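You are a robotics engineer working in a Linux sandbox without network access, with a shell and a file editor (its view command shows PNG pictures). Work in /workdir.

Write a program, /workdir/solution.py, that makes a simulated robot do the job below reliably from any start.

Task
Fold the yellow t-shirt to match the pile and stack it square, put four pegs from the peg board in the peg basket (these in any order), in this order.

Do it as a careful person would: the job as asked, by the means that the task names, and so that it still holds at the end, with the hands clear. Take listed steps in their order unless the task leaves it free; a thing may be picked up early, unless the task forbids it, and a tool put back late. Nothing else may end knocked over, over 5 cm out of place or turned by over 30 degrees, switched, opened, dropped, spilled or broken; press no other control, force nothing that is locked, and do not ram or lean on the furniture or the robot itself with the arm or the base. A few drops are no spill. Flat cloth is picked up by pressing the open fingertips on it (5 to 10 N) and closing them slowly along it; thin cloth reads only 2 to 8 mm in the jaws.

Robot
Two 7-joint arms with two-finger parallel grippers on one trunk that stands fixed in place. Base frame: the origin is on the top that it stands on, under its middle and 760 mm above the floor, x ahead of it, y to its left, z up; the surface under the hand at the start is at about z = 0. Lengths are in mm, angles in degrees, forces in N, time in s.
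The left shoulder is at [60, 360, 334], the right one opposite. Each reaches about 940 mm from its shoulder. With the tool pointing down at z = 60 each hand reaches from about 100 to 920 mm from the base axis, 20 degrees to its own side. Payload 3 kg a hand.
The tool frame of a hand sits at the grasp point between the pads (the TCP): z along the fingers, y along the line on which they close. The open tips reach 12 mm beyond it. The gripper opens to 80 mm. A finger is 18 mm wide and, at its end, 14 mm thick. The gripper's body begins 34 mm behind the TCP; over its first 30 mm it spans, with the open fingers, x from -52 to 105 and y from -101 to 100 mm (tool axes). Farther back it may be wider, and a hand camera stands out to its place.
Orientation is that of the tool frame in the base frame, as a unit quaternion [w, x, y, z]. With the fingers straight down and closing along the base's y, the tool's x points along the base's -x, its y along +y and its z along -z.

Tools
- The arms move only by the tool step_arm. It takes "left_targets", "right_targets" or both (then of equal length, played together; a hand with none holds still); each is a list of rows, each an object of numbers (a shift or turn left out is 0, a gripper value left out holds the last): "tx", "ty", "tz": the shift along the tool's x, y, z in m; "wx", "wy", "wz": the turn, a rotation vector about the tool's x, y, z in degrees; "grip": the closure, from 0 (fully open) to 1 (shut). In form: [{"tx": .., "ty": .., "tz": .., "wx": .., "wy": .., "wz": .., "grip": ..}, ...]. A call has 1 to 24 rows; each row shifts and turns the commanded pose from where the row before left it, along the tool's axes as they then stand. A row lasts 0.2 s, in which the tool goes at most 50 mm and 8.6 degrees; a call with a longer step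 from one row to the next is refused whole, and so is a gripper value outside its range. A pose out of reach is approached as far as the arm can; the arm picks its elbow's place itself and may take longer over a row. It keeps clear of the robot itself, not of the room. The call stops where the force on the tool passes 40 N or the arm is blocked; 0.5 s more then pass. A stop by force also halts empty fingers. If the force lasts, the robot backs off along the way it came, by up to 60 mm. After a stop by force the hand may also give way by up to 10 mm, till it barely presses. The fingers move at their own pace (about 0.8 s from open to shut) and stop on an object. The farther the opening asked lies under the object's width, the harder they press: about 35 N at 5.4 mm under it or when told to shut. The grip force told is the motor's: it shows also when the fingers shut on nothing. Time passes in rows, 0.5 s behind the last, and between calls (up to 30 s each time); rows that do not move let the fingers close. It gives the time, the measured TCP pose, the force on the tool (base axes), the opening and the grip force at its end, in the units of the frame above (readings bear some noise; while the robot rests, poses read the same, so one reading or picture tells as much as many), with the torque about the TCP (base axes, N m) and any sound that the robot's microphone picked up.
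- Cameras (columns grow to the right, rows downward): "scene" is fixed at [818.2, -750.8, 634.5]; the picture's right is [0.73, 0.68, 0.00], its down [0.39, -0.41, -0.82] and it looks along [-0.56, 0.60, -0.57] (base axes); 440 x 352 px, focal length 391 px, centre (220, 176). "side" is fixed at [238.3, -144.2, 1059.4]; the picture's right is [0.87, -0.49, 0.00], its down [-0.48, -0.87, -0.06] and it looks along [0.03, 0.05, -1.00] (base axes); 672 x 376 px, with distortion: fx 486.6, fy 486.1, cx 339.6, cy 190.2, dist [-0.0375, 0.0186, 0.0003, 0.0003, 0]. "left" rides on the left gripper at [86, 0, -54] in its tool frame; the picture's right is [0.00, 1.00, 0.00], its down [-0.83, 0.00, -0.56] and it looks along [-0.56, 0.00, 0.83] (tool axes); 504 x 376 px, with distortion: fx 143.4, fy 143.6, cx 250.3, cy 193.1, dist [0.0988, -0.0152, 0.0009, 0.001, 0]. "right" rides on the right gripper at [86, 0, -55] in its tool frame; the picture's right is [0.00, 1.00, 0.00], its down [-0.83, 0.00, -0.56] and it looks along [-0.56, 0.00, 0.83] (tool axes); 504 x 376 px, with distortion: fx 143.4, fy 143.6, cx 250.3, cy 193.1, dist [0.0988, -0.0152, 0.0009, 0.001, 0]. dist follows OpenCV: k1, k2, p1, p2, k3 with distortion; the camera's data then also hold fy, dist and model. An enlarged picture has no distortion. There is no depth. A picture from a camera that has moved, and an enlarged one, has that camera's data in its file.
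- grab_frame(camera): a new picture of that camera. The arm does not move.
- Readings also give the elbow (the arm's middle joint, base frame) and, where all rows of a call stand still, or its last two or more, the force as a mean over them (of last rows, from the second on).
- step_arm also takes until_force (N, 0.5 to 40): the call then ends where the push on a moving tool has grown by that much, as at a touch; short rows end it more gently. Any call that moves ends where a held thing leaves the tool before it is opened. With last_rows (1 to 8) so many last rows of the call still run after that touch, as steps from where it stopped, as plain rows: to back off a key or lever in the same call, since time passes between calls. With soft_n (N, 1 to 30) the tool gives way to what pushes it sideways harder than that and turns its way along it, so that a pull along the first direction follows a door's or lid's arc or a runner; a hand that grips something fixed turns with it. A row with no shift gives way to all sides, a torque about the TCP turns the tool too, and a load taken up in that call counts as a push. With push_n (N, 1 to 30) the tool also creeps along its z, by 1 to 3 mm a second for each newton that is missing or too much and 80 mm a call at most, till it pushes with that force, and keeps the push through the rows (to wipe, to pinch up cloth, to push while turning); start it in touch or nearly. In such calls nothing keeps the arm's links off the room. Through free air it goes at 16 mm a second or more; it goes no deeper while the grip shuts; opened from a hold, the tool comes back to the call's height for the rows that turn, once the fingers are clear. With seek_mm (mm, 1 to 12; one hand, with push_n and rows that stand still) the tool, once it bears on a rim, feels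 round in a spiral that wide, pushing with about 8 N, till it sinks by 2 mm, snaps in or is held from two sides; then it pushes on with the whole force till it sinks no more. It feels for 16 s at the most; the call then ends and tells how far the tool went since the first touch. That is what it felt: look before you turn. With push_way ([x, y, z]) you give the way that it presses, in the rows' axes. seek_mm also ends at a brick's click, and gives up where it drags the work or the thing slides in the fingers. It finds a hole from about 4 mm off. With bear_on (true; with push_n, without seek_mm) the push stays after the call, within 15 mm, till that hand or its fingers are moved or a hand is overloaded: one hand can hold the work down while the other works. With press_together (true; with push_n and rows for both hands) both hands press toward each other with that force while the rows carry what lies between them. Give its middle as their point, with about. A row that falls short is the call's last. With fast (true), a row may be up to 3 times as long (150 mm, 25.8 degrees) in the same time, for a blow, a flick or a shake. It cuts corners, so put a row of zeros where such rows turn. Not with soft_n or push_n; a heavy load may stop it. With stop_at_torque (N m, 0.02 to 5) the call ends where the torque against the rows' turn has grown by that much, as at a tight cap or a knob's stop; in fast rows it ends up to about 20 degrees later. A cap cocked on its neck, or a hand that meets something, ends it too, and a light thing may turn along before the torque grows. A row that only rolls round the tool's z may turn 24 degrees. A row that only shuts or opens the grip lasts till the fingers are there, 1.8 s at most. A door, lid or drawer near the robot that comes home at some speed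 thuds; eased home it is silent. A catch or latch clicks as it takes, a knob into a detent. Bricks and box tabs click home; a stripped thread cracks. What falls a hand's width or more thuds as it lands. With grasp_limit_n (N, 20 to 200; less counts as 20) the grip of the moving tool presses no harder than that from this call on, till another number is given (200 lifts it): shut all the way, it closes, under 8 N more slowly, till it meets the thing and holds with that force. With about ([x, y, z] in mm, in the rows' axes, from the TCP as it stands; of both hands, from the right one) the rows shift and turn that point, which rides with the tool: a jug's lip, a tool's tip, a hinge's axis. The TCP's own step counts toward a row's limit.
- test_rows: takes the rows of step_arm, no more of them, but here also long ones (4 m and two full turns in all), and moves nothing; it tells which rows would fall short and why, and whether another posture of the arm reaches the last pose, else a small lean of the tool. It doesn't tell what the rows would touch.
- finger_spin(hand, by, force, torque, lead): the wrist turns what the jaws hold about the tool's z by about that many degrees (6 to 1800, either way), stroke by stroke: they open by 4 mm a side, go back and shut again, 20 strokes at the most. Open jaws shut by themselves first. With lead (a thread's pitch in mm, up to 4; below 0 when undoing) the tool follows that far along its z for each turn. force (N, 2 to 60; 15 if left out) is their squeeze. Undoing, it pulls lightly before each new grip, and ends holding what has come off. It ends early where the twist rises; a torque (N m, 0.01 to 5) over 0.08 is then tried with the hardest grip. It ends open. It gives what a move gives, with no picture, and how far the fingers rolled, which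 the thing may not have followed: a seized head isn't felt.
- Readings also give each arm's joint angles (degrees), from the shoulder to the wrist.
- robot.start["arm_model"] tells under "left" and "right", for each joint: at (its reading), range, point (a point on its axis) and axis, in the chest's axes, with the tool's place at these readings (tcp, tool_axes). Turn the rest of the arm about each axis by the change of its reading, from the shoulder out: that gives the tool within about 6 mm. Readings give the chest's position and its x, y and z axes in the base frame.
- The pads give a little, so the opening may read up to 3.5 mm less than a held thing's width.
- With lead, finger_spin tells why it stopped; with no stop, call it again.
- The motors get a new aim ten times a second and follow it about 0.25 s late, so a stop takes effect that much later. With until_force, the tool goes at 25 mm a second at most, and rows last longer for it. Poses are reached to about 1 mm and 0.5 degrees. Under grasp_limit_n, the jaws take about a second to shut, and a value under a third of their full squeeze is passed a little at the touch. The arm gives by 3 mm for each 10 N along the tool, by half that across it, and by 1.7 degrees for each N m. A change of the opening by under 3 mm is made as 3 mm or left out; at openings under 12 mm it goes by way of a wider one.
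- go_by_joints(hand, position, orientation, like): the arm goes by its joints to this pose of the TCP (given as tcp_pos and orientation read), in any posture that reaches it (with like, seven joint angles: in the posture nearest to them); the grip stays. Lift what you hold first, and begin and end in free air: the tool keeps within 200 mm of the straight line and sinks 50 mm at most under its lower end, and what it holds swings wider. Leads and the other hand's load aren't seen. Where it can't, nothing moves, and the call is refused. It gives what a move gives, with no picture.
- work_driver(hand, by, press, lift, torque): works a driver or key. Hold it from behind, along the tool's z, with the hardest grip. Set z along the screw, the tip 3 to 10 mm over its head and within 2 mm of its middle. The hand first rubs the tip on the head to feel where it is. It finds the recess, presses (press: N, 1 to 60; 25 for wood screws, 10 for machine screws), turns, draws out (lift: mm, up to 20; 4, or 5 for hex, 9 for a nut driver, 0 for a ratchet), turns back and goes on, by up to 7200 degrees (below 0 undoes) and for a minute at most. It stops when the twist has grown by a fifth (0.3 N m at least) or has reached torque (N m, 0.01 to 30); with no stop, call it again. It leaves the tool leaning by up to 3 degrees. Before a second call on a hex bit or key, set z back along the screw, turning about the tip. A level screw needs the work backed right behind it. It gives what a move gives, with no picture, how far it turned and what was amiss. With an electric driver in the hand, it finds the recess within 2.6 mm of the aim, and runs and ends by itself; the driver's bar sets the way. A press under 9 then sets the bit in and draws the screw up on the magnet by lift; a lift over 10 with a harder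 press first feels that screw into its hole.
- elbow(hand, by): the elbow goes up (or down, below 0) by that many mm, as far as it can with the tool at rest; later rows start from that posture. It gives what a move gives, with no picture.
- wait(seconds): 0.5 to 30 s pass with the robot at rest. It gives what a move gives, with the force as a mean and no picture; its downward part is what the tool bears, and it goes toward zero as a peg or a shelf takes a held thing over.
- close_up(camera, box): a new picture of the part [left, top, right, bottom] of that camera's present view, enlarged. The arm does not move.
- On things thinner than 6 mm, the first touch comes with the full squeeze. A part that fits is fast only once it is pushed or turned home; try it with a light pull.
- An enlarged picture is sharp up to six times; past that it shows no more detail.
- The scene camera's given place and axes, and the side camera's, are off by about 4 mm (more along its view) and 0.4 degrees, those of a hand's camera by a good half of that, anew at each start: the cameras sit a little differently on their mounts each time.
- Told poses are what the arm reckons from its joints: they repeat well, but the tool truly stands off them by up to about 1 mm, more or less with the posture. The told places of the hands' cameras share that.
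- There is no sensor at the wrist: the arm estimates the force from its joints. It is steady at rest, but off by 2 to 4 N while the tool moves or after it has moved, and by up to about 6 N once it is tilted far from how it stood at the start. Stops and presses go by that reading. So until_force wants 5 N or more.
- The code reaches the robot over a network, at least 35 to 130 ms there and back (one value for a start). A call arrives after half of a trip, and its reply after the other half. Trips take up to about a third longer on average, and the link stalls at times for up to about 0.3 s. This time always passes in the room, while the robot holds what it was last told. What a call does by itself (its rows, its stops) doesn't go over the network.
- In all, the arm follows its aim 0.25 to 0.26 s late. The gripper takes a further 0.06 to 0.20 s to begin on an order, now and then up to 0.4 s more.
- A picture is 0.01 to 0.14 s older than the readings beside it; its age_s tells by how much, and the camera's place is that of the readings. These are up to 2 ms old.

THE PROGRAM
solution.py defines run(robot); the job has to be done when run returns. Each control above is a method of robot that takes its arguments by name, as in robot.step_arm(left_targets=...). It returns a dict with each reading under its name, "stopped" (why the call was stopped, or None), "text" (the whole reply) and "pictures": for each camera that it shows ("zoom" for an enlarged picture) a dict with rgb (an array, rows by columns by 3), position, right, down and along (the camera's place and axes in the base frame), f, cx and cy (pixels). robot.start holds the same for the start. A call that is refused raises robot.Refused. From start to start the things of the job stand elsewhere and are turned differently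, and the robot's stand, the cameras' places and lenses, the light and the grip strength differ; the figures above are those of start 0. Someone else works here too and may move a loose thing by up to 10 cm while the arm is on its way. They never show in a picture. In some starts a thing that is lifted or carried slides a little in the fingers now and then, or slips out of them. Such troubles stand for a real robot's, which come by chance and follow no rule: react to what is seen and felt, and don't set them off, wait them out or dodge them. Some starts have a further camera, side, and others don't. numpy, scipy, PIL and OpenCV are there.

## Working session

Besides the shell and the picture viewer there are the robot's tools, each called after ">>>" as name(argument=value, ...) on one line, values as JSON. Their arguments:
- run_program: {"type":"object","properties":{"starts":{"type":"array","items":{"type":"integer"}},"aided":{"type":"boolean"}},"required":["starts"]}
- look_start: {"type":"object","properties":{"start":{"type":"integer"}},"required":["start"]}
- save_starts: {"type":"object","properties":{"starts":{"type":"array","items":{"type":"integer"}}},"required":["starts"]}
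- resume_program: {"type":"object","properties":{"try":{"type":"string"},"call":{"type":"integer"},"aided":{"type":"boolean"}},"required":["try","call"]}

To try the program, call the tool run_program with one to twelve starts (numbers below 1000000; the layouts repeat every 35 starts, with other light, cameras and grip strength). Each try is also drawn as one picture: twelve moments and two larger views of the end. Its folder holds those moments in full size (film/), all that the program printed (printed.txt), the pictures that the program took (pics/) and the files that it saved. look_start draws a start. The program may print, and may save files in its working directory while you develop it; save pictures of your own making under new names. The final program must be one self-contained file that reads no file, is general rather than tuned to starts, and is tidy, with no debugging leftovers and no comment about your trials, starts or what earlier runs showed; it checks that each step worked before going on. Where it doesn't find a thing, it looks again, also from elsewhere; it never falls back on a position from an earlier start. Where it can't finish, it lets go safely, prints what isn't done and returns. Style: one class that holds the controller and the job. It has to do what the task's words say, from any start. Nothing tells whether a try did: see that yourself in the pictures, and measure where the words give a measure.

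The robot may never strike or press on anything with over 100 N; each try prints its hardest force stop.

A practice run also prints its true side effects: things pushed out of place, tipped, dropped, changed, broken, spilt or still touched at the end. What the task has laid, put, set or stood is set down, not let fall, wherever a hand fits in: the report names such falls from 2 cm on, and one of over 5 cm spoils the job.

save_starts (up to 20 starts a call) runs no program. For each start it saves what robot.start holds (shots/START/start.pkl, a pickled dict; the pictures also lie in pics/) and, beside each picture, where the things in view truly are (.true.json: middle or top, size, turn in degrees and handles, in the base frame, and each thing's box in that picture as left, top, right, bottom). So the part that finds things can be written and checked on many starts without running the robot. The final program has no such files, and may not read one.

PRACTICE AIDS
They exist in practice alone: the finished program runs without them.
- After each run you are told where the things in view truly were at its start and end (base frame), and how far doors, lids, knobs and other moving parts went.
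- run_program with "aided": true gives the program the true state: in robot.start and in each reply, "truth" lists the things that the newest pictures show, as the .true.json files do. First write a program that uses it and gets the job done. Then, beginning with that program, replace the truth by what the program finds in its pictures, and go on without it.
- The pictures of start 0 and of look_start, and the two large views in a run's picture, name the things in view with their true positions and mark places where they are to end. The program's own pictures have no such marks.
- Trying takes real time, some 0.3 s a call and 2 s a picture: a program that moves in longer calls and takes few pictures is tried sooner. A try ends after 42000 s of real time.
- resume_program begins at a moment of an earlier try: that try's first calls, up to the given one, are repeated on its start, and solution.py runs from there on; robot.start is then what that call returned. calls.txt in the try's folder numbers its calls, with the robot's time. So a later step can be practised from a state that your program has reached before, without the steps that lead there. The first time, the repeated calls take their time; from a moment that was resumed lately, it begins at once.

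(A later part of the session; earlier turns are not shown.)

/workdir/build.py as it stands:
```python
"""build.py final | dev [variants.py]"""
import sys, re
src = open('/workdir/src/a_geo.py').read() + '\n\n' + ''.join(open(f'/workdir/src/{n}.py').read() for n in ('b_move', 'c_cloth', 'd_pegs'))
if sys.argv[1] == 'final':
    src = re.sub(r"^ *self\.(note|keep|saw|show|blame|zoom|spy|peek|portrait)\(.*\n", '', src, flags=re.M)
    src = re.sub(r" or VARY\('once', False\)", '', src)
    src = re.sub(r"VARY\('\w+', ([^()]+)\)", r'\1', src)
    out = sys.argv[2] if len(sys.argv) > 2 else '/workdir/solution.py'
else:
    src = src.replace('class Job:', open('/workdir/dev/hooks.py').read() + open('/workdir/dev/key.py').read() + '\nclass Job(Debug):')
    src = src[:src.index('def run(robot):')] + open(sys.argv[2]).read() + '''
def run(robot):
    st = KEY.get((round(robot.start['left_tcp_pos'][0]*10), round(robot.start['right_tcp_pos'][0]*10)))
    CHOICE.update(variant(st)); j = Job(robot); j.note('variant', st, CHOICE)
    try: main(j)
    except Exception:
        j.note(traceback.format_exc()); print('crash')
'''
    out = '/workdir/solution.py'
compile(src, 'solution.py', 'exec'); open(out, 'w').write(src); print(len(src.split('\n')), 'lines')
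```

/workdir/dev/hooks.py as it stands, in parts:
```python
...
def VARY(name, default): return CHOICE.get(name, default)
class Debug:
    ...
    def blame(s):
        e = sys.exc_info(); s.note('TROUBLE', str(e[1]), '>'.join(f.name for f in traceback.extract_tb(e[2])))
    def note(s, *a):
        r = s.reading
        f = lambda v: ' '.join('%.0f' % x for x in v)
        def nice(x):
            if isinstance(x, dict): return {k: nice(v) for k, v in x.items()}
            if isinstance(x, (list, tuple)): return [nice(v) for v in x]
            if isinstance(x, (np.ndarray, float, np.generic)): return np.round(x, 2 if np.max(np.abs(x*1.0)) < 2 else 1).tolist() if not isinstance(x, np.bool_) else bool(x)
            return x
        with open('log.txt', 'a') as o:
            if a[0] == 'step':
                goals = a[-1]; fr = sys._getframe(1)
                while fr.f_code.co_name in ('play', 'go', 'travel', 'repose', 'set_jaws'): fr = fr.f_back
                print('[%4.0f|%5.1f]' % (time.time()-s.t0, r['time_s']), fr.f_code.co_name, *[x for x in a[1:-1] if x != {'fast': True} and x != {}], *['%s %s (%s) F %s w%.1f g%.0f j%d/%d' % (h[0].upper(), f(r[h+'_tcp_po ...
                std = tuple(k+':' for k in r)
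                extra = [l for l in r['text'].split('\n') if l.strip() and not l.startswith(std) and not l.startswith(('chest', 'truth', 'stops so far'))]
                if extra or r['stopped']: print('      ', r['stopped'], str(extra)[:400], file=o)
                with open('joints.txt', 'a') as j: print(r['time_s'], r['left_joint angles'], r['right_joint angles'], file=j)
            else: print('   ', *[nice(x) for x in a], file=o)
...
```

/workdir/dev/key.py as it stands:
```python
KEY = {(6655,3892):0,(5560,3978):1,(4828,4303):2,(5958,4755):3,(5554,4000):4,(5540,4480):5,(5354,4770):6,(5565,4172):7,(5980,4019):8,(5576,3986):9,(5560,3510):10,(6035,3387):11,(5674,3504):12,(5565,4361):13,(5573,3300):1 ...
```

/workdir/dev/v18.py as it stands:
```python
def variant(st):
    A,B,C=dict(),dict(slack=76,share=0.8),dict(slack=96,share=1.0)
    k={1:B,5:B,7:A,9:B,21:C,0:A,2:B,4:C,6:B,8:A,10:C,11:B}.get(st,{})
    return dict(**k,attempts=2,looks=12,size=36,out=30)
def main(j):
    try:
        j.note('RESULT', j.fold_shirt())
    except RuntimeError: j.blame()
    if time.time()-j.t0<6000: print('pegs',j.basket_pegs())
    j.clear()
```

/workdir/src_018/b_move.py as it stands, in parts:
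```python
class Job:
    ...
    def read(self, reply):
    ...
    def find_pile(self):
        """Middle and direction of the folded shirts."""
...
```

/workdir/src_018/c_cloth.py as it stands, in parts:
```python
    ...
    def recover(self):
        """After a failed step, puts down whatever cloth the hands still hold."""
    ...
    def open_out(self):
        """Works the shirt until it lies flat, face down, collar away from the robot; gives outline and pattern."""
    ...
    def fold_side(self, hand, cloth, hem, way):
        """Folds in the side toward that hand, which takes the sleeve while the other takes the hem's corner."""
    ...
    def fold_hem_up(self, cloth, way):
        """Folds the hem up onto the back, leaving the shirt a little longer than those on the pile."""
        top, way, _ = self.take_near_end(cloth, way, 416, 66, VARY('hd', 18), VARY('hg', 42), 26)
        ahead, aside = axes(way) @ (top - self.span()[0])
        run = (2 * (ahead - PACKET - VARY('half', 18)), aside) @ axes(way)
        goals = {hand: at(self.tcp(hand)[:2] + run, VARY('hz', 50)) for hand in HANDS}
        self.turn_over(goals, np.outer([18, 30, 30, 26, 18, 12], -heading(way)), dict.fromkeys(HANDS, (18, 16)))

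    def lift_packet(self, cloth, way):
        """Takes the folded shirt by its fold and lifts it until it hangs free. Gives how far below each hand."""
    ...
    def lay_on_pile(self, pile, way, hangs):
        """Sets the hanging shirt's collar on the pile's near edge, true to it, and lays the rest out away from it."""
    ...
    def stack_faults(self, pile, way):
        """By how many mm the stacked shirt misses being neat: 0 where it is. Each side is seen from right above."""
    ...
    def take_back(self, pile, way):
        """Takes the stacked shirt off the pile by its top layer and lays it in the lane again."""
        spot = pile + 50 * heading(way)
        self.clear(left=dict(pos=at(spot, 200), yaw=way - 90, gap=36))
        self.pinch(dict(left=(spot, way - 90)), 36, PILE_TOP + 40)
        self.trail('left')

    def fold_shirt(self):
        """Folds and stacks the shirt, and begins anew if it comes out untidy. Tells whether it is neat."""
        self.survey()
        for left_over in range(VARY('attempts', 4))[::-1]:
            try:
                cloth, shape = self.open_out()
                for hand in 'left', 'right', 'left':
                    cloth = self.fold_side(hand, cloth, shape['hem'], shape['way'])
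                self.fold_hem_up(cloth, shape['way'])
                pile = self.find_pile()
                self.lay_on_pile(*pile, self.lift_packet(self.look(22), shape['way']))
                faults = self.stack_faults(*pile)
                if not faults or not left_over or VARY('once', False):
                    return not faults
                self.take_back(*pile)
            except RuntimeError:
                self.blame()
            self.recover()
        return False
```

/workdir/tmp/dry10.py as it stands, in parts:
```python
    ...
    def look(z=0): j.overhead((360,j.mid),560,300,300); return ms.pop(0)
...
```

```bash
cd /workdir; cat dev/fake.py; python3 build.py final tmp/final.py; python3 -m pyflakes tmp/final.py; awk 'length>120{print FILENAME": "FNR": "length}' tmp/final.py
```

```text
"""dry run: kinematic fake robot, checks row limits, reach and rough clearance"""
import sys, os, pickle, numpy as np, traceback
sys.path.insert(0,'/workdir/dev'); import kin
from scipy.spatial.transform import Rotation as Rot
class Refused(Exception): pass
def balls(h,q):
    p,R,pts,ax=kin.fk(h,q); B=[]
    def seg(a,b,r,tag,n=6):
        for t in np.linspace(0,1,n): B.append((*(a+(b-a)*t),r,tag))
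    seg(pts[0]-[0,0,300],pts[0],75,0); seg(pts[0]-ax[1]*60,pts[0]+ax[1]*60,62,0,3)
    seg(pts[0],pts[3],62,1); seg(pts[3],pts[4],55,2); seg(pts[4],p-R[:,2]*210,48,3,3); seg(p-R[:,2]*270,p-R[:,2]*120,47,3,4)
    seg(p+R@[-10,-68,-70],p+R@[-10,68,-70],38,4); seg(p+R@[50,0,-70],p+R@[78,0,-62],27,4,2)
    return np.array(B)
def where():
    return '>'.join(f.name for f in traceback.extract_stack() if f.name not in ('<module>','go','play','step_arm','where','check','run','travel'))
class Fake:
    Refused=Refused
    def __init__(s, start, pics=None):
        s.start=pickle.load(open(f'/workdir/shots/{start}/start.pkl','rb')); s.r=dict(s.start); s.pics=pics; s.q={h:np.array(s.r[h+'_joint angles']) for h in ('left','right')}; s.said=set()
    def check(s):
        A,B=balls('left',s.q['left']),balls('right',s.q['right']); out=[]
        D=np.linalg.norm(A[:,None,:3]-B[None,:,:3],axis=2)-A[:,None,3]-B[None,:,3]; i,j=np.unravel_index(D.argmin(),D.shape)
        out.append((D.min(),'arms L%d R%d'%(A[i,4],B[j,4])))
        for n,X in (('L',A),('R',B)):
            out.append(((np.hypot(X[:,0],X[:,1])-X[:,3]-25).min(),n+' pole'))
            a,b=X[X[:,4]<=1],X[X[:,4]>=3]; out.append(((np.linalg.norm(a[:,None,:3]-b[None,:,:3],axis=2)-a[:,None,3]-b[None,:,3]).min(),n+' self'))
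        return min(out)
    def step_arm(s, **k):
        r=dict(s.r); S={}; worst=(1e9,); bad=None
        for h in ('left','right'):
            if k.get(h+'_targets'):
                w,x,y,z=r[h+'_orientation']; S[h]=[np.array(r[h+'_tcp_pos']),Rot.from_quat([x,y,z,w]).as_matrix()]; n=len(k[h+'_targets']); assert n<=24
        for i in range(n):
            for h in S:
                row=k[h+'_targets'][i]; p,R=S[h]
                t=np.array([row.get(a,0) for a in ('tx','ty','tz')])*1000; w=np.array([row.get(a,0) for a in ('wx','wy','wz')]); m=3 if k.get('fast') else 1
                assert np.linalg.norm(t)<=50*m and np.linalg.norm(w)<=8.6*m,(t,w)
                assert not (k.get('fast') and 'push_n' in k)
                p=p+R@t; R=R@Rot.from_rotvec(w,degrees=True).as_matrix(); q=s.q[h].copy(); q[0]+=q[2]*.3*np.cos(np.radians(q[1])); q[2]*=.7; s.q[h],e=kin.ik(h,p,R,q,margin=1); S[h]=[p,R]
                if e>3 and (not bad or e>bad[0]): bad=(e.round(),h,p.round(),s.q[h].round())
                if 'grip' in row: r[h+'_gripper_width']=max(4,80*(1-row['grip'])); r[h+'_grip_force']=33*(row['grip']>.9)
            c=s.check()
            if c[0]<worst[0]: worst=(*c,[S[h][0].round() for h in S])
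            if 'until_force' in k and len(S)==2 and np.linalg.norm(S['left'][0]-S['right'][0])>getattr(s,'taut',1e9): r['stopped']='as was asked'; break
        else: r['stopped']=None
        if bad: print('REACH',where(),*bad)
        if worst[0]<25: print('CLOSE',where(),round(worst[0]),*worst[1:])
        for h,(p,R) in S.items():
            if 'push_n' in k: p=np.r_[p[:2],15]
            x,y,z,w=Rot.from_matrix(R).as_quat(); r[h+'_tcp_pos']=p; r[h+'_orientation']=[w,x,y,z]; r[h+'_joint angles']=s.q[h].round()
        r['time_s']+=n*0.2+0.65+2.5*('push_n' in k); r['text']=''; s.r=r; return r
    def go_by_joints(s,hand,position,orientation,like):
        w,x,y,z=orientation; s.q[hand],e=kin.ik(hand,np.array(position),Rot.from_quat([x,y,z,w]).as_matrix(),like); print('JOINTS',where(),hand,np.round(position),s.q[hand].round(),round(e))
        s.r=dict(s.r,**{hand+'_tcp_pos':position,hand+'_orientation':orientation,hand+'_joint angles':s.q[hand]}); return s.r
    def wait(s,seconds): s.r=dict(s.r,time_s=s.r['time_s']+seconds); return s.r
    def close_up(s,camera,box):
        p,t=s.pics(s,camera); return dict(pictures={'zoom':p,camera:p},truth=t)
    def grab_frame(s,camera): return s.close_up(camera,None)Traceback (most recent call last):
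  File "/workdir/build.py", line 20, in <module>
    compile(src, 'solution.py', 'exec'); open(out, 'w').write(src); print(len(src.split('\n')), 'lines')
    ~~~~~~~^^^^^^^^^^^^^^^^^^^^^^^^^^^^
  File "solution.py", line 1003
    self.turn_over(goals, np.outer([18, 30, 30, 26, 18, 12], -heading(way)), dict.fromkeys(HANDS, (18, 16)))
        ^^^^
IndentationError: expected an indented block after 'except' statement on line 1002
python3.13: No module named pyflakes
awk: fatal: cannot open file `tmp/final.py' for reading: No such file or directory
```

```bash
cd /workdir; python3 - <<'E'
import re
p='src/c_cloth.py'; s=open(p).read()
old=s[s.index("        for left_over in range(VARY('attempts', 4))[::-1]:"):]
new='''        for left_over in range(VARY('attempts', 4))[::-1]:
            with contextlib.suppress(RuntimeError):
                cloth, shape = self.open_out()
                for hand in 'left', 'right', 'left':
                    cloth = self.fold_side(hand, cloth, shape['hem'], shape['way'])
                self.fold_hem_up(cloth, shape['way'])
                pile = self.find_pile()
                self.lay_on_pile(*pile, self.lift_packet(self.look(22), shape['way']))
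                faults = self.stack_faults(*pile)
                if not faults or not left_over or VARY('once', False):
                    return not faults
                self.take_back(*pile)
            self.recover()
        return False

'''
open(p,'w').write(s.replace(old,new))
p='build.py'; s=open(p).read()
s=s.replace("    src = src.replace('class Job:',","    src = src.replace('contextlib.suppress(RuntimeError)', 'self.blaming()')\n    src = src.replace('class Job:',")
open(p,'w').write(s)
p='dev/hooks.py'; s=open(p).read()
s=s.replace("    def note(s, *a):","""    @contextlib.contextmanager
    def blaming(s):
        try: yield
        except RuntimeError: s.blame()
    def note(s, *a):""")
open(p,'w').write(s)
E
python3 build.py final tmp/final.py; awk 'length>120{print FILENAME": "FNR": "length}' tmp/final.py; python3 build.py dev dev/v18.py; rm -r src_018; cp -r src src_018; python3 tmp/dry10.py 2>&1 | tail -3
```

```text
1207 lines
tmp/final.py: 269: 121
tmp/final.py: 295: 123
tmp/final.py: 886: 124
tmp/final.py: 936: 122
tmp/final.py: 1057: 121
1339 lines
flips 118.89999999999995
stack 163.09999999999994
back 179.9999999999999
```

>>> run_program(starts=[1,5,7,9,21,0,2,4,6,8,10,11], aided=true)

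```text
start 1: the program ran to its end; ended at 346 s after 182 calls; force stops 0; side effects: none; picture: runs/018_start1/film.png
truly, at the start (base frame, mm): yellow t-shirt middle [368.0, -72.0, 30.0], its own corners (two of the hem, then the upper outer ends) [[439.0, -65.0, 2.0], [384.0, -71.0, 1.0], [332.0, 29.0, 1.0], [428.0, -148.0, 1.0]], the middle of its top edge [281.0, -46.0, 4.0], 20% lying open; peg middle [328.0, -394.0, 18.0], turned 97.0 degrees; peg basket top [540.0, -424.0, 5.0], turned 80.0 degrees; peg middle [374.0, -390.0, 18.0], turned 92.0 degrees; peg middle [419.0, -386.0, 18.0], turned 99.0 degrees; peg middle [282.0, -398.0, 18.0], turned 90.0 degrees; peg board middle [351.0, -392.0, 5.0], turned 95.0 degrees; peg basket middle [540.0, -424.0, 25.0], turned 80.0 degrees
truly, at the end (base frame, mm): yellow t-shirt middle [406.0, 306.0, 69.0], its own corners (two of the hem, then the upper outer ends) [[353.0, 248.0, 56.0], [344.0, 347.0, 60.0], [328.0, 356.0, 73.0], [419.0, 252.0, 75.0]], the middle of its top edge [278.0, 282.0, 49.0], 29% lying open; peg middle [567.0, -432.0, 13.0], turned 80.0 degrees; peg basket top [544.0, -425.0, 5.0], turned 80.0 degrees; peg middle [528.0, -423.0, 13.0], turned 80.0 degrees; peg middle [542.0, -408.0, 29.0], turned -10.0 degrees; peg middle [533.0, -448.0, 29.0], turned -10.0 degrees; folded blue t-shirt middle [394.0, 300.0, 41.0], turned 105.0 degrees; folded white t-shirt middle [390.0, 300.0, 20.0], turned 104.0 degrees; peg board middle [351.0, -392.0, 5.0], turned 95.0 degrees; linen board middle [393.0, 303.0, 5.0], turned 104.0 degrees; peg basket middle [544.0, -425.0, 25.0], turned 80.0 degrees; wooden tea box lid middle [250.0, 614.0, 71.0], turned to -0.0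 degrees (shut 0.0, open 105.0); wooden tea box middle [250.0, 615.0, 34.0], turned 0.0 degrees
truly, parts that move: wooden tea box lid turns from 0 (shut) to 105 (open) degrees: -0 at the start, -0 to -0 on the way, -0 at the end
pegs 4

start 5: the program ran to its end; ended at 536 s after 234 calls; force stops 0; side effects: none; picture: runs/018_start5/film.png
truly, at the start (base frame, mm): yellow t-shirt middle [376.0, -44.0, 30.0], its own corners (two of the hem, then the upper outer ends) [[392.0, -7.0, 1.0], [395.0, -59.0, 1.0], [396.0, -157.0, 1.0], [317.0, -4.0, 1.0]], the middle of its top edge [390.0, -63.0, 46.0], 20% lying open; peg middle [355.0, -380.0, 18.0], turned 90.0 degrees; peg basket top [534.0, -352.0, 5.0], turned 89.0 degrees; peg middle [242.0, -381.0, 18.0], turned -171.0 degrees; peg middle [403.0, -332.0, 18.0], turned -107.0 degrees; peg middle [309.0, -382.0, 18.0], turned 95.0 degrees; peg basket middle [534.0, -352.0, 25.0], turned 89.0 degrees; peg board middle [332.0, -381.0, 5.0], turned 93.0 degrees
truly, at the end (base frame, mm): yellow t-shirt middle [397.0, -41.0, 10.0], its own corners (two of the hem, then the upper outer ends) [[177.0, -31.0, 24.0], [207.0, 2.0, 12.0], [539.0, 46.0, 25.0], [416.0, -156.0, 10.0]], the middle of its top edge [592.0, -68.0, 2.0], 55% lying open; peg middle [355.0, -380.0, 18.0], turned 90.0 degrees; peg basket top [535.0, -350.0, 5.0], turned 89.0 degrees; peg middle [242.0, -381.0, 18.0], turned -171.0 degrees; peg middle [403.0, -332.0, 18.0], turned -107.0 degrees; peg middle [309.0, -382.0, 18.0], turned 95.0 degrees; folded blue t-shirt middle [431.0, 279.0, 41.0], turned 117.0 degrees; peg board middle [332.0, -381.0, 5.0], turned 93.0 degrees; folded white t-shirt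 middle [427.0, 286.0, 20.0], turned 116.0 degrees; peg basket middle [535.0, -350.0, 25.0], turned 89.0 degrees; linen board middle [429.0, 281.0, 5.0], turned 116.0 degrees; wooden tea box lid middle [250.0, 614.0, 71.0], turned to -0.0 degrees (shut 0.0, open 105.0); wooden tea box middle [250.0, 615.0, 34.0], turned 0.0 degrees
truly, parts that move: wooden tea box lid turns from 0 (shut) to 105 (open) degrees: -0 at the start, -0 to -0 on the way, -0 at the end

start 7: the program ran to its end; ended at 530 s after 231 calls; force stops 0; side effects: none; picture: runs/018_start7/film.png
truly, at the start (base frame, mm): yellow t-shirt middle [376.0, -44.0, 30.0], its own corners (two of the hem, then the upper outer ends) [[392.0, -7.0, 1.0], [395.0, -59.0, 1.0], [396.0, -157.0, 1.0], [317.0, -4.0, 1.0]], the middle of its top edge [390.0, -63.0, 46.0], 20% lying open; peg middle [357.0, -351.0, 18.0], turned 85.0 degrees; peg basket top [516.0, -412.0, 5.0], turned 90.0 degrees; peg middle [403.0, -352.0, 18.0], turned 92.0 degrees; peg middle [262.0, -387.0, 18.0], turned -90.0 degrees; peg middle [311.0, -349.0, 18.0], turned 90.0 degrees; peg basket middle [516.0, -412.0, 25.0], turned 90.0 degrees; peg board middle [334.0, -350.0, 5.0], turned 88.0 degrees
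truly, at the end (base frame, mm): yellow t-shirt middle [449.0, 288.0, 67.0], its own corners (two of the hem, then the upper outer ends) [[381.0, 243.0, 53.0], [439.0, 342.0, 53.0], [421.0, 341.0, 53.0], [376.0, 205.0, 21.0]], the middle of its top edge [329.0, 348.0, 45.0], 32% lying open; peg middle [357.0, -351.0, 18.0], turned 85.0 degrees; peg basket top [516.0, -412.0, 5.0], turned 90.0 degrees; peg middle [403.0, -352.0, 18.0], turned 92.0 degrees; peg middle [262.0, -387.0, 18.0], turned -90.0 degrees; peg middle [311.0, -349.0, 18.0], turned 90.0 degrees; folded blue t-shirt middle [437.0, 296.0, 41.0], turned 63.0 degrees; folded white t-shirt middle [440.0, 296.0, 20.0], turned 62.0 degrees; peg board middle [334.0, -350.0, 5.0], turned 88.0 degrees; peg basket middle [516.0, -412.0, 25.0], turned 90.0 degrees; linen board middle [438.0, 298.0, 5.0], turned 63.0 degrees; wooden tea box lid middle [250.0, 614.0, 71.0], turned to -0.0 degrees (shut 0.0, open 105.0); wooden tea box middle [250.0, 615.0, 34.0], turned 0.0 degrees
truly, parts that move: wooden tea box lid turns from 0 (shut) to 105 (open) degrees: -0 at the start, -0 to -0 on the way, -0 at the end

start 9: the program ran to its end; ended at 702 s after 287 calls; force stops 1, the hardest at 40 N; side effects: none; picture: runs/018_start9/film.png
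truly, at the start (base frame, mm): yellow t-shirt middle [328.0, 24.0, 30.0], its own corners (two of the hem, then the upper outer ends) [[312.0, -13.0, 1.0], [309.0, 39.0, 1.0], [308.0, 137.0, 1.0], [387.0, -16.0, 1.0]], the middle of its top edge [314.0, 43.0, 46.0], 20% lying open; peg middle [356.0, -240.0, 18.0], turned 102.0 degrees; peg basket top [491.0, -280.0, 5.0], turned 97.0 degrees; peg middle [311.0, -247.0, 18.0], turned 95.0 degrees; peg middle [254.0, -325.0, 18.0], turned -172.0 degrees; peg middle [265.0, -253.0, 18.0], turned 100.0 degrees; peg basket middle [491.0, -280.0, 25.0], turned 97.0 degrees; peg board middle [288.0, -250.0, 5.0], turned 98.0 degrees
truly, at the end (base frame, mm): yellow t-shirt middle [335.0, 381.0, 66.0], its own corners (two of the hem, then the upper outer ends) [[294.0, 360.0, 53.0], [354.0, 440.0, 56.0], [280.0, 456.0, 57.0], [255.0, 362.0, 70.0]], the middle of its top edge [196.0, 418.0, 29.0], 34% lying open; peg middle [356.0, -240.0, 18.0], turned 102.0 degrees; peg basket top [491.0, -280.0, 5.0], turned 97.0 degrees; peg middle [311.0, -247.0, 18.0], turned 95.0 degrees; peg middle [254.0, -325.0, 18.0], turned -172.0 degrees; peg middle [265.0, -253.0, 18.0], turned 100.0 degrees; folded blue t-shirt middle [320.0, 387.0, 41.0], turned 73.0 degrees; folded white t-shirt middle [321.0, 393.0, 20.0], turned 72.0 degrees; linen board middle [321.0, 390.0, 5.0], turned 72.0 degrees; peg basket middle [491.0, -280.0, 25.0], turned 97.0 degrees; peg board middle [288.0, -250.0, 5.0], turned 98.0 degrees
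truly, parts that move: wooden tea box lid turns from 0 (shut) to 105 (open) degrees: -0 at the start, -0 to -0 on the way, -0 at the end

start 21: the program ran to its end; ended at 536 s after 219 calls; force stops 1, the hardest at 47 N; side effects: none; picture: runs/018_start21/film.png
truly, at the start (base frame, mm): yellow t-shirt middle [378.0, 25.0, 30.0], its own corners (two of the hem, then the upper outer ends) [[362.0, -13.0, 1.0], [359.0, 39.0, 1.0], [358.0, 137.0, 1.0], [437.0, -16.0, 1.0]], the middle of its top edge [364.0, 43.0, 46.0], 20% lying open; peg middle [312.0, -292.0, 18.0], turned 84.0 degrees; peg basket top [525.0, -323.0, 5.0], turned 83.0 degrees; peg middle [260.0, -379.0, 8.0], turned -14.0 degrees; peg middle [357.0, -299.0, 18.0], turned 79.0 degrees; peg middle [403.0, -305.0, 18.0], turned 86.0 degrees; peg basket middle [525.0, -323.0, 25.0], turned 83.0 degrees; peg board middle [334.0, -295.0, 5.0], turned 82.0 degrees
truly, at the end (base frame, mm): yellow t-shirt middle [426.0, 30.0, 10.0], its own corners (two of the hem, then the upper outer ends) [[203.0, -53.0, 15.0], [211.0, 52.0, 7.0], [537.0, 140.0, 34.0], [482.0, -54.0, 1.0]], the middle of its top edge [615.0, 33.0, 2.0], 53% lying open; peg middle [312.0, -292.0, 18.0], turned 84.0 degrees; peg basket top [525.0, -323.0, 5.0], turned 83.0 degrees; peg middle [260.0, -379.0, 8.0], turned -14.0 degrees; peg middle [357.0, -299.0, 18.0], turned 79.0 degrees; peg middle [403.0, -305.0, 18.0], turned 86.0 degrees; folded blue t-shirt middle [379.0, 379.0, 41.0], turned 107.0 degrees; folded white t-shirt middle [375.0, 380.0, 20.0], turned 106.0 degrees; linen board middle [377.0, 379.0, 5.0], turned 107.0 degrees; peg board middle [334.0, -295.0, 5.0], turned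 82.0 degrees; peg basket middle [525.0, -323.0, 25.0], turned 83.0 degrees; wooden tea box lid middle [250.0, 714.0, 71.0], turned to -0.0 degrees (shut 0.0, open 105.0)
truly, parts that move: wooden tea box lid turns from 0 (shut) to 105 (open) degrees: -0 at the start, -0 to -0 on the way, -0 at the end

start 0: the program ran to its end; ended at 403 s after 217 calls; force stops 0; side effects: none; picture: runs/018_start0/film.png
truly, at the start (base frame, mm): yellow t-shirt middle [336.0, 53.0, 30.0], its own corners (two of the hem, then the upper outer ends) [[265.0, 45.0, 2.0], [320.0, 51.0, 1.0], [372.0, -49.0, 1.0], [276.0, 128.0, 1.0]], the middle of its top edge [423.0, 26.0, 4.0], 20% lying open; peg middle [274.0, -243.0, 18.0], turned 88.0 degrees; peg basket top [488.0, -311.0, 5.0], turned 89.0 degrees; peg middle [320.0, -246.0, 18.0], turned 83.0 degrees; peg middle [366.0, -249.0, 18.0], turned 90.0 degrees; peg middle [228.0, -240.0, 18.0], turned 81.0 degrees; peg basket middle [488.0, -311.0, 25.0], turned 89.0 degrees; peg board middle [297.0, -245.0, 5.0], turned 86.0 degrees
truly, at the end (base frame, mm): yellow t-shirt middle [369.0, 382.0, 68.0], its own corners (two of the hem, then the upper outer ends) [[313.0, 331.0, 65.0], [332.0, 426.0, 63.0], [342.0, 472.0, 62.0], [308.0, 363.0, 53.0]], the middle of its top edge [236.0, 409.0, 54.0], 31% lying open; peg middle [506.0, -314.0, 13.0], turned 89.0 degrees; peg basket top [489.0, -311.0, 5.0], turned 89.0 degrees; peg middle [467.0, -307.0, 13.0], turned 88.0 degrees; peg middle [488.0, -289.0, 29.0], turned 1.0 degrees; peg middle [486.0, -330.0, 29.0], turned 0.0 degrees; folded blue t-shirt middle [347.0, 385.0, 41.0], turned 81.0 degrees; folded white t-shirt middle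 [347.0, 396.0, 20.0], turned 80.0 degrees; linen board middle [347.0, 387.0, 5.0], turned 81.0 degrees; peg basket middle [489.0, -311.0, 25.0], turned 89.0 degrees; peg board middle [297.0, -245.0, 5.0], turned 86.0 degrees
truly, parts that move: wooden tea box lid turns from 0 (shut) to 105 (open) degrees: -0 at the start, -0 to -0 on the way, -0 at the end
pegs 4

start 2: the program ran to its end; ended at 615 s after 286 calls; force stops 1, the hardest at 50 N; side effects: none; picture: runs/018_start2/film.png
truly, at the start (base frame, mm): yellow t-shirt middle [386.0, -47.0, 30.0], its own corners (two of the hem, then the upper outer ends) [[315.0, -55.0, 2.0], [370.0, -49.0, 1.0], [422.0, -149.0, 1.0], [326.0, 28.0, 1.0]], the middle of its top edge [473.0, -74.0, 4.0], 20% lying open; peg middle [248.0, -344.0, 16.0], turned -82.0 degrees; peg basket top [553.0, -372.0, 5.0], turned 89.0 degrees; peg middle [314.0, -383.0, 18.0], turned 56.0 degrees; peg middle [322.0, -506.0, 8.0], turned 147.0 degrees; peg middle [351.0, -410.0, 18.0], turned 51.0 degrees; peg board middle [332.0, -396.0, 5.0], turned 54.0 degrees; peg basket middle [553.0, -372.0, 25.0], turned 89.0 degrees
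truly, at the end (base frame, mm): yellow t-shirt middle [421.0, 301.0, 69.0], its own corners (two of the hem, then the upper outer ends) [[343.0, 253.0, 56.0], [377.0, 353.0, 59.0], [367.0, 364.0, 52.0], [407.0, 227.0, 65.0]], the middle of its top edge [292.0, 288.0, 53.0], 29% lying open; peg middle [248.0, -344.0, 16.0], turned -82.0 degrees; peg basket top [553.0, -372.0, 5.0], turned 89.0 degrees; peg middle [314.0, -383.0, 18.0], turned 56.0 degrees; peg middle [322.0, -506.0, 8.0], turned 147.0 degrees; peg middle [351.0, -410.0, 18.0], turned 51.0 degrees; folded blue t-shirt middle [391.0, 307.0, 41.0], turned 89.0 degrees; folded white t-shirt middle [390.0, 314.0, 20.0], turned 87.0 degrees; peg board middle [332.0, -396.0, 5.0], turned 54.0 degrees; linen board middle [391.0, 310.0, 5.0], turned 88.0 degrees; peg basket middle [553.0, -372.0, 25.0], turned 89.0 degrees; wooden tea box lid middle [250.0, 614.0, 71.0], turned to -0.0 degrees (shut 0.0, open 105.0); wooden tea box middle [250.0, 615.0, 34.0], turned 0.0 degrees
truly, parts that move: wooden tea box lid turns from 0 (shut) to 105 (open) degrees: -0 at the start, -0 to -0 on the way, -0 at the end

start 4: the program ran to its end; ended at 788 s after 359 calls; force stops 0; side effects: none; picture: runs/018_start4/film.png
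truly, at the start (base frame, mm): yellow t-shirt middle [326.0, 6.0, 30.0], its own corners (two of the hem, then the upper outer ends) [[342.0, 43.0, 1.0], [345.0, -9.0, 1.0], [346.0, -107.0, 1.0], [267.0, 46.0, 1.0]], the middle of its top edge [340.0, -13.0, 46.0], 20% lying open; peg middle [271.0, -302.0, 18.0], turned 84.0 degrees; peg basket top [490.0, -370.0, 5.0], turned 84.0 degrees; peg middle [317.0, -309.0, 18.0], turned 79.0 degrees; peg middle [204.0, -263.0, 17.0], turned 175.0 degrees; peg middle [362.0, -316.0, 18.0], turned 86.0 degrees; peg basket middle [490.0, -370.0, 25.0], turned 84.0 degrees; peg board middle [294.0, -306.0, 5.0], turned 82.0 degrees; folded blue t-shirt middle [370.0, 366.0, 41.0], turned 104.0 degrees; folded white t-shirt middle [366.0, 364.0, 20.0], turned 103.0 degrees
truly, at the end (base frame, mm): yellow t-shirt middle [373.0, 370.0, 60.0], its own corners (two of the hem, then the upper outer ends) [[352.0, 303.0, 59.0], [345.0, 459.0, 31.0], [287.0, 438.0, 54.0], [318.0, 295.0, 53.0]], the middle of its top edge [257.0, 316.0, 16.0], 39% lying open; peg middle [271.0, -302.0, 18.0], turned 84.0 degrees; peg basket top [490.0, -370.0, 5.0], turned 84.0 degrees; peg middle [317.0, -309.0, 18.0], turned 79.0 degrees; peg middle [204.0, -263.0, 17.0], turned 175.0 degrees; peg middle [362.0, -316.0, 18.0], turned 86.0 degrees; folded blue t-shirt middle [373.0, 370.0, 41.0], turned 104.0 degrees; folded white t-shirt middle [369.0, 368.0, 20.0], turned 102.0 degrees; linen board middle [369.0, 368.0, 5.0], turned 103.0 degrees; peg basket middle [490.0, -370.0, 25.0], turned 84.0 degrees; peg board middle [294.0, -306.0, 5.0], turned 82.0 degrees; wooden tea box lid middle [200.0, 664.0, 71.0], turned to -0.0 degrees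 (shut 0.0, open 105.0)
truly, parts that move: wooden tea box lid turns from 0 (shut) to 105 (open) degrees: -0 at the start, -0 to -0 on the way, -0 at the end

start 6: the program ran to its end; ended at 553 s after 229 calls; force stops 0; side effects: none; picture: runs/018_start6/film.png
truly, at the start (base frame, mm): yellow t-shirt middle [378.0, -75.0, 30.0], its own corners (two of the hem, then the upper outer ends) [[362.0, -113.0, 1.0], [359.0, -61.0, 1.0], [358.0, 37.0, 1.0], [437.0, -116.0, 1.0]], the middle of its top edge [364.0, -57.0, 46.0], 20% lying open; peg middle [380.0, -388.0, 18.0], turned 88.0 degrees; peg basket top [535.0, -385.0, 5.0], turned 92.0 degrees; peg middle [335.0, -389.0, 18.0], turned 93.0 degrees; peg middle [426.0, -387.0, 18.0], turned 95.0 degrees; peg middle [264.0, -371.0, 18.0], turned -44.0 degrees; peg basket middle [535.0, -385.0, 25.0], turned 92.0 degrees; peg board middle [357.0, -389.0, 5.0], turned 91.0 degrees; folded blue t-shirt middle [432.0, 319.0, 41.0], turned 108.0 degrees; folded white t-shirt middle [428.0, 321.0, 20.0], turned 107.0 degrees; linen board middle [431.0, 322.0, 5.0], turned 108.0 degrees
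truly, at the end (base frame, mm): yellow t-shirt middle [452.0, 328.0, 65.0], its own corners (two of the hem, then the upper outer ends) [[459.0, 266.0, 56.0], [405.0, 413.0, 50.0], [362.0, 406.0, 35.0], [409.0, 255.0, 53.0]], the middle of its top edge [308.0, 284.0, 39.0], 36% lying open; peg middle [380.0, -388.0, 18.0], turned 88.0 degrees; peg basket top [535.0, -385.0, 5.0], turned 92.0 degrees; peg middle [335.0, -389.0, 18.0], turned 93.0 degrees; peg middle [426.0, -387.0, 18.0], turned 95.0 degrees; peg middle [264.0, -371.0, 18.0], turned -44.0 degrees; folded blue t-shirt middle [432.0, 319.0, 41.0], turned 108.0 degrees; folded white t-shirt middle [428.0, 321.0, 20.0], turned 107.0 degrees; peg board middle [357.0, -389.0, 5.0], turned 91.0 degrees; linen board middle [431.0, 322.0, 5.0], turned 108.0 degrees; peg basket middle [535.0, -385.0, 25.0], turned 92.0 degrees; wooden tea box lid middle [250.0, 614.0, 71.0], turned to -0.0 degrees (shut 0.0, open 105.0); wooden tea box middle [250.0, 615.0, 34.0], turned 0.0 degrees
truly, parts that move: wooden tea box lid turns from 0 (shut) to 105 (open) degrees: -0 at the start, -0 to -0 on the way, -0 at the end

start 8: the program ran to its end; ended at 399 s after 203 calls; force stops 0; side effects: none; picture: runs/018_start8/film.png
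truly, at the start (base frame, mm): yellow t-shirt middle [386.0, -47.0, 30.0], its own corners (two of the hem, then the upper outer ends) [[315.0, -55.0, 2.0], [370.0, -49.0, 1.0], [422.0, -149.0, 1.0], [326.0, 28.0, 1.0]], the middle of its top edge [473.0, -74.0, 4.0], 20% lying open; peg middle [316.0, -388.0, 18.0], turned 90.0 degrees; peg basket top [540.0, -375.0, 5.0], turned 100.0 degrees; peg middle [270.0, -386.0, 18.0], turned 83.0 degrees; peg middle [407.0, -391.0, 18.0], turned 92.0 degrees; peg middle [361.0, -389.0, 18.0], turned 85.0 degrees; peg board middle [338.0, -388.0, 5.0], turned 88.0 degrees; peg basket middle [540.0, -375.0, 25.0], turned 100.0 degrees
truly, at the end (base frame, mm): yellow t-shirt middle [405.0, 319.0, 69.0], its own corners (two of the hem, then the upper outer ends) [[343.0, 262.0, 59.0], [351.0, 377.0, 61.0], [365.0, 357.0, 65.0], [380.0, 289.0, 57.0]], the middle of its top edge [267.0, 322.0, 52.0], 30% lying open; peg middle [564.0, -373.0, 13.0], turned 102.0 degrees; peg basket top [542.0, -375.0, 5.0], turned 100.0 degrees; peg middle [523.0, -381.0, 13.0], turned 100.0 degrees; peg middle [536.0, -354.0, 29.0], turned 10.0 degrees; peg middle [545.0, -396.0, 29.0], turned 10.0 degrees; folded blue t-shirt middle [382.0, 321.0, 41.0], turned 84.0 degrees; folded white t-shirt middle [381.0, 331.0, 20.0], turned 83.0 degrees; peg board middle [339.0, -388.0, 5.0], turned 88.0 degrees; linen board middle [382.0, 324.0, 5.0], turned 84.0 degrees; peg basket middle [542.0, -375.0, 25.0], turned 100.0 degrees; wooden tea box lid middle [250.0, 614.0, 71.0], turned to -0.0 degrees (shut 0.0, open 105.0); wooden tea box middle [250.0, 615.0, 34.0], turned 0.0 degrees
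truly, parts that move: wooden tea box lid turns from 0 (shut) to 105 (open) degrees: -0 at the start, -0 to -0 on the way, -0 at the end
pegs 4

start 10: the program ran to its end; ended at 552 s after 286 calls; force stops 1, the hardest at 40 N; side effects: none; picture: runs/018_start10/film.png
truly, at the start (base frame, mm): yellow t-shirt middle [376.0, 56.0, 30.0], its own corners (two of the hem, then the upper outer ends) [[392.0, 93.0, 1.0], [395.0, 41.0, 1.0], [396.0, -57.0, 1.0], [317.0, 96.0, 1.0]], the middle of its top edge [390.0, 37.0, 46.0], 20% lying open; peg middle [323.0, -299.0, 18.0], turned 87.0 degrees; peg basket top [542.0, -275.0, 5.0], turned 79.0 degrees; peg middle [409.0, -267.0, 18.0], turned 85.0 degrees; peg middle [279.0, -383.0, 8.0], turned -3.0 degrees; peg middle [368.0, -303.0, 18.0], turned 82.0 degrees; peg board middle [345.0, -301.0, 5.0], turned 85.0 degrees; peg basket middle [542.0, -275.0, 25.0], turned 79.0 degrees
truly, at the end (base frame, mm): yellow t-shirt middle [456.0, 374.0, 64.0], its own corners (two of the hem, then the upper outer ends) [[418.0, 299.0, 57.0], [455.0, 451.0, 55.0], [382.0, 416.0, 53.0], [397.0, 295.0, 53.0]], the middle of its top edge [309.0, 399.0, 45.0], 34% lying open; peg middle [565.0, -280.0, 13.0], turned 80.0 degrees; peg basket top [547.0, -274.0, 5.0], turned 79.0 degrees; peg middle [529.0, -270.0, 13.0], turned 80.0 degrees; peg middle [547.0, -255.0, 29.0], turned -12.0 degrees; peg middle [545.0, -296.0, 29.0], turned 168.0 degrees; folded blue t-shirt middle [428.0, 373.0, 41.0], turned 81.0 degrees; folded white t-shirt middle [428.0, 385.0, 20.0], turned 80.0 degrees; linen board middle [428.0, 375.0, 5.0], turned 81.0 degrees; peg board middle [346.0, -301.0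, 5.0], turned 85.0 degrees; peg basket middle [547.0, -274.0, 25.0], turned 79.0 degrees; wooden tea box lid middle [250.0, 714.0, 71.0], turned to -0.0 degrees (shut 0.0, open 105.0)
truly, parts that move: wooden tea box lid turns from 0 (shut) to 105 (open) degrees: -0 at the start, -0 to -0 on the way, -0 at the end
pegs 4

start 11: the program ran to its end; ended at 517 s after 256 calls; force stops 1, the hardest at 40 N; side effects: none; picture: runs/018_start11/film.png
truly, at the start (base frame, mm): yellow t-shirt middle [376.0, -44.0, 30.0], its own corners (two of the hem, then the upper outer ends) [[392.0, -7.0, 1.0], [395.0, -59.0, 1.0], [396.0, -157.0, 1.0], [317.0, -4.0, 1.0]], the middle of its top edge [390.0, -63.0, 46.0], 20% lying open; peg middle [275.0, -443.0, 18.0], turned -83.0 degrees; peg basket top [547.0, -405.0, 5.0], turned 87.0 degrees; peg middle [325.0, -408.0, 18.0], turned 103.0 degrees; peg middle [415.0, -390.0, 18.0], turned 105.0 degrees; peg middle [370.0, -399.0, 18.0], turned 98.0 degrees; peg board middle [348.0, -403.0, 5.0], turned 101.0 degrees; peg basket middle [547.0, -405.0, 25.0], turned 87.0 degrees
truly, at the end (base frame, mm): yellow t-shirt middle [406.0, 288.0, 67.0], its own corners (two of the hem, then the upper outer ends) [[372.0, 216.0, 62.0], [336.0, 290.0, 55.0], [323.0, 303.0, 54.0], [360.0, 222.0, 61.0]], the middle of its top edge [290.0, 228.0, 53.0], 33% lying open; peg middle [569.0, -408.0, 13.0], turned 88.0 degrees; peg basket top [549.0, -406.0, 5.0], turned 87.0 degrees; peg middle [527.0, -409.0, 13.0], turned 88.0 degrees; peg middle [552.0, -388.0, 29.0], turned 176.0 degrees; peg middle [547.0, -426.0, 29.0], turned -4.0 degrees; folded blue t-shirt middle [385.0, 279.0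, 41.0], turned 119.0 degrees; peg board middle [348.0, -403.0, 5.0], turned 101.0 degrees; folded white t-shirt middle [381.0, 286.0, 20.0], turned 118.0 degrees; linen board middle [382.0, 280.0, 5.0], turned 118.0 degrees; peg basket middle [549.0, -406.0, 25.0], turned 87.0 degrees; wooden tea box lid middle [250.0, 614.0, 71.0], turned to -0.0 degrees (shut 0.0, open 105.0); wooden tea box middle [250.0, 615.0, 34.0], turned 0.0 degrees
truly, parts that move: wooden tea box lid turns from 0 (shut) to 105 (open) degrees: -0 at the start, -0 to -0 on the way, -0 at the end
pegs 4
```

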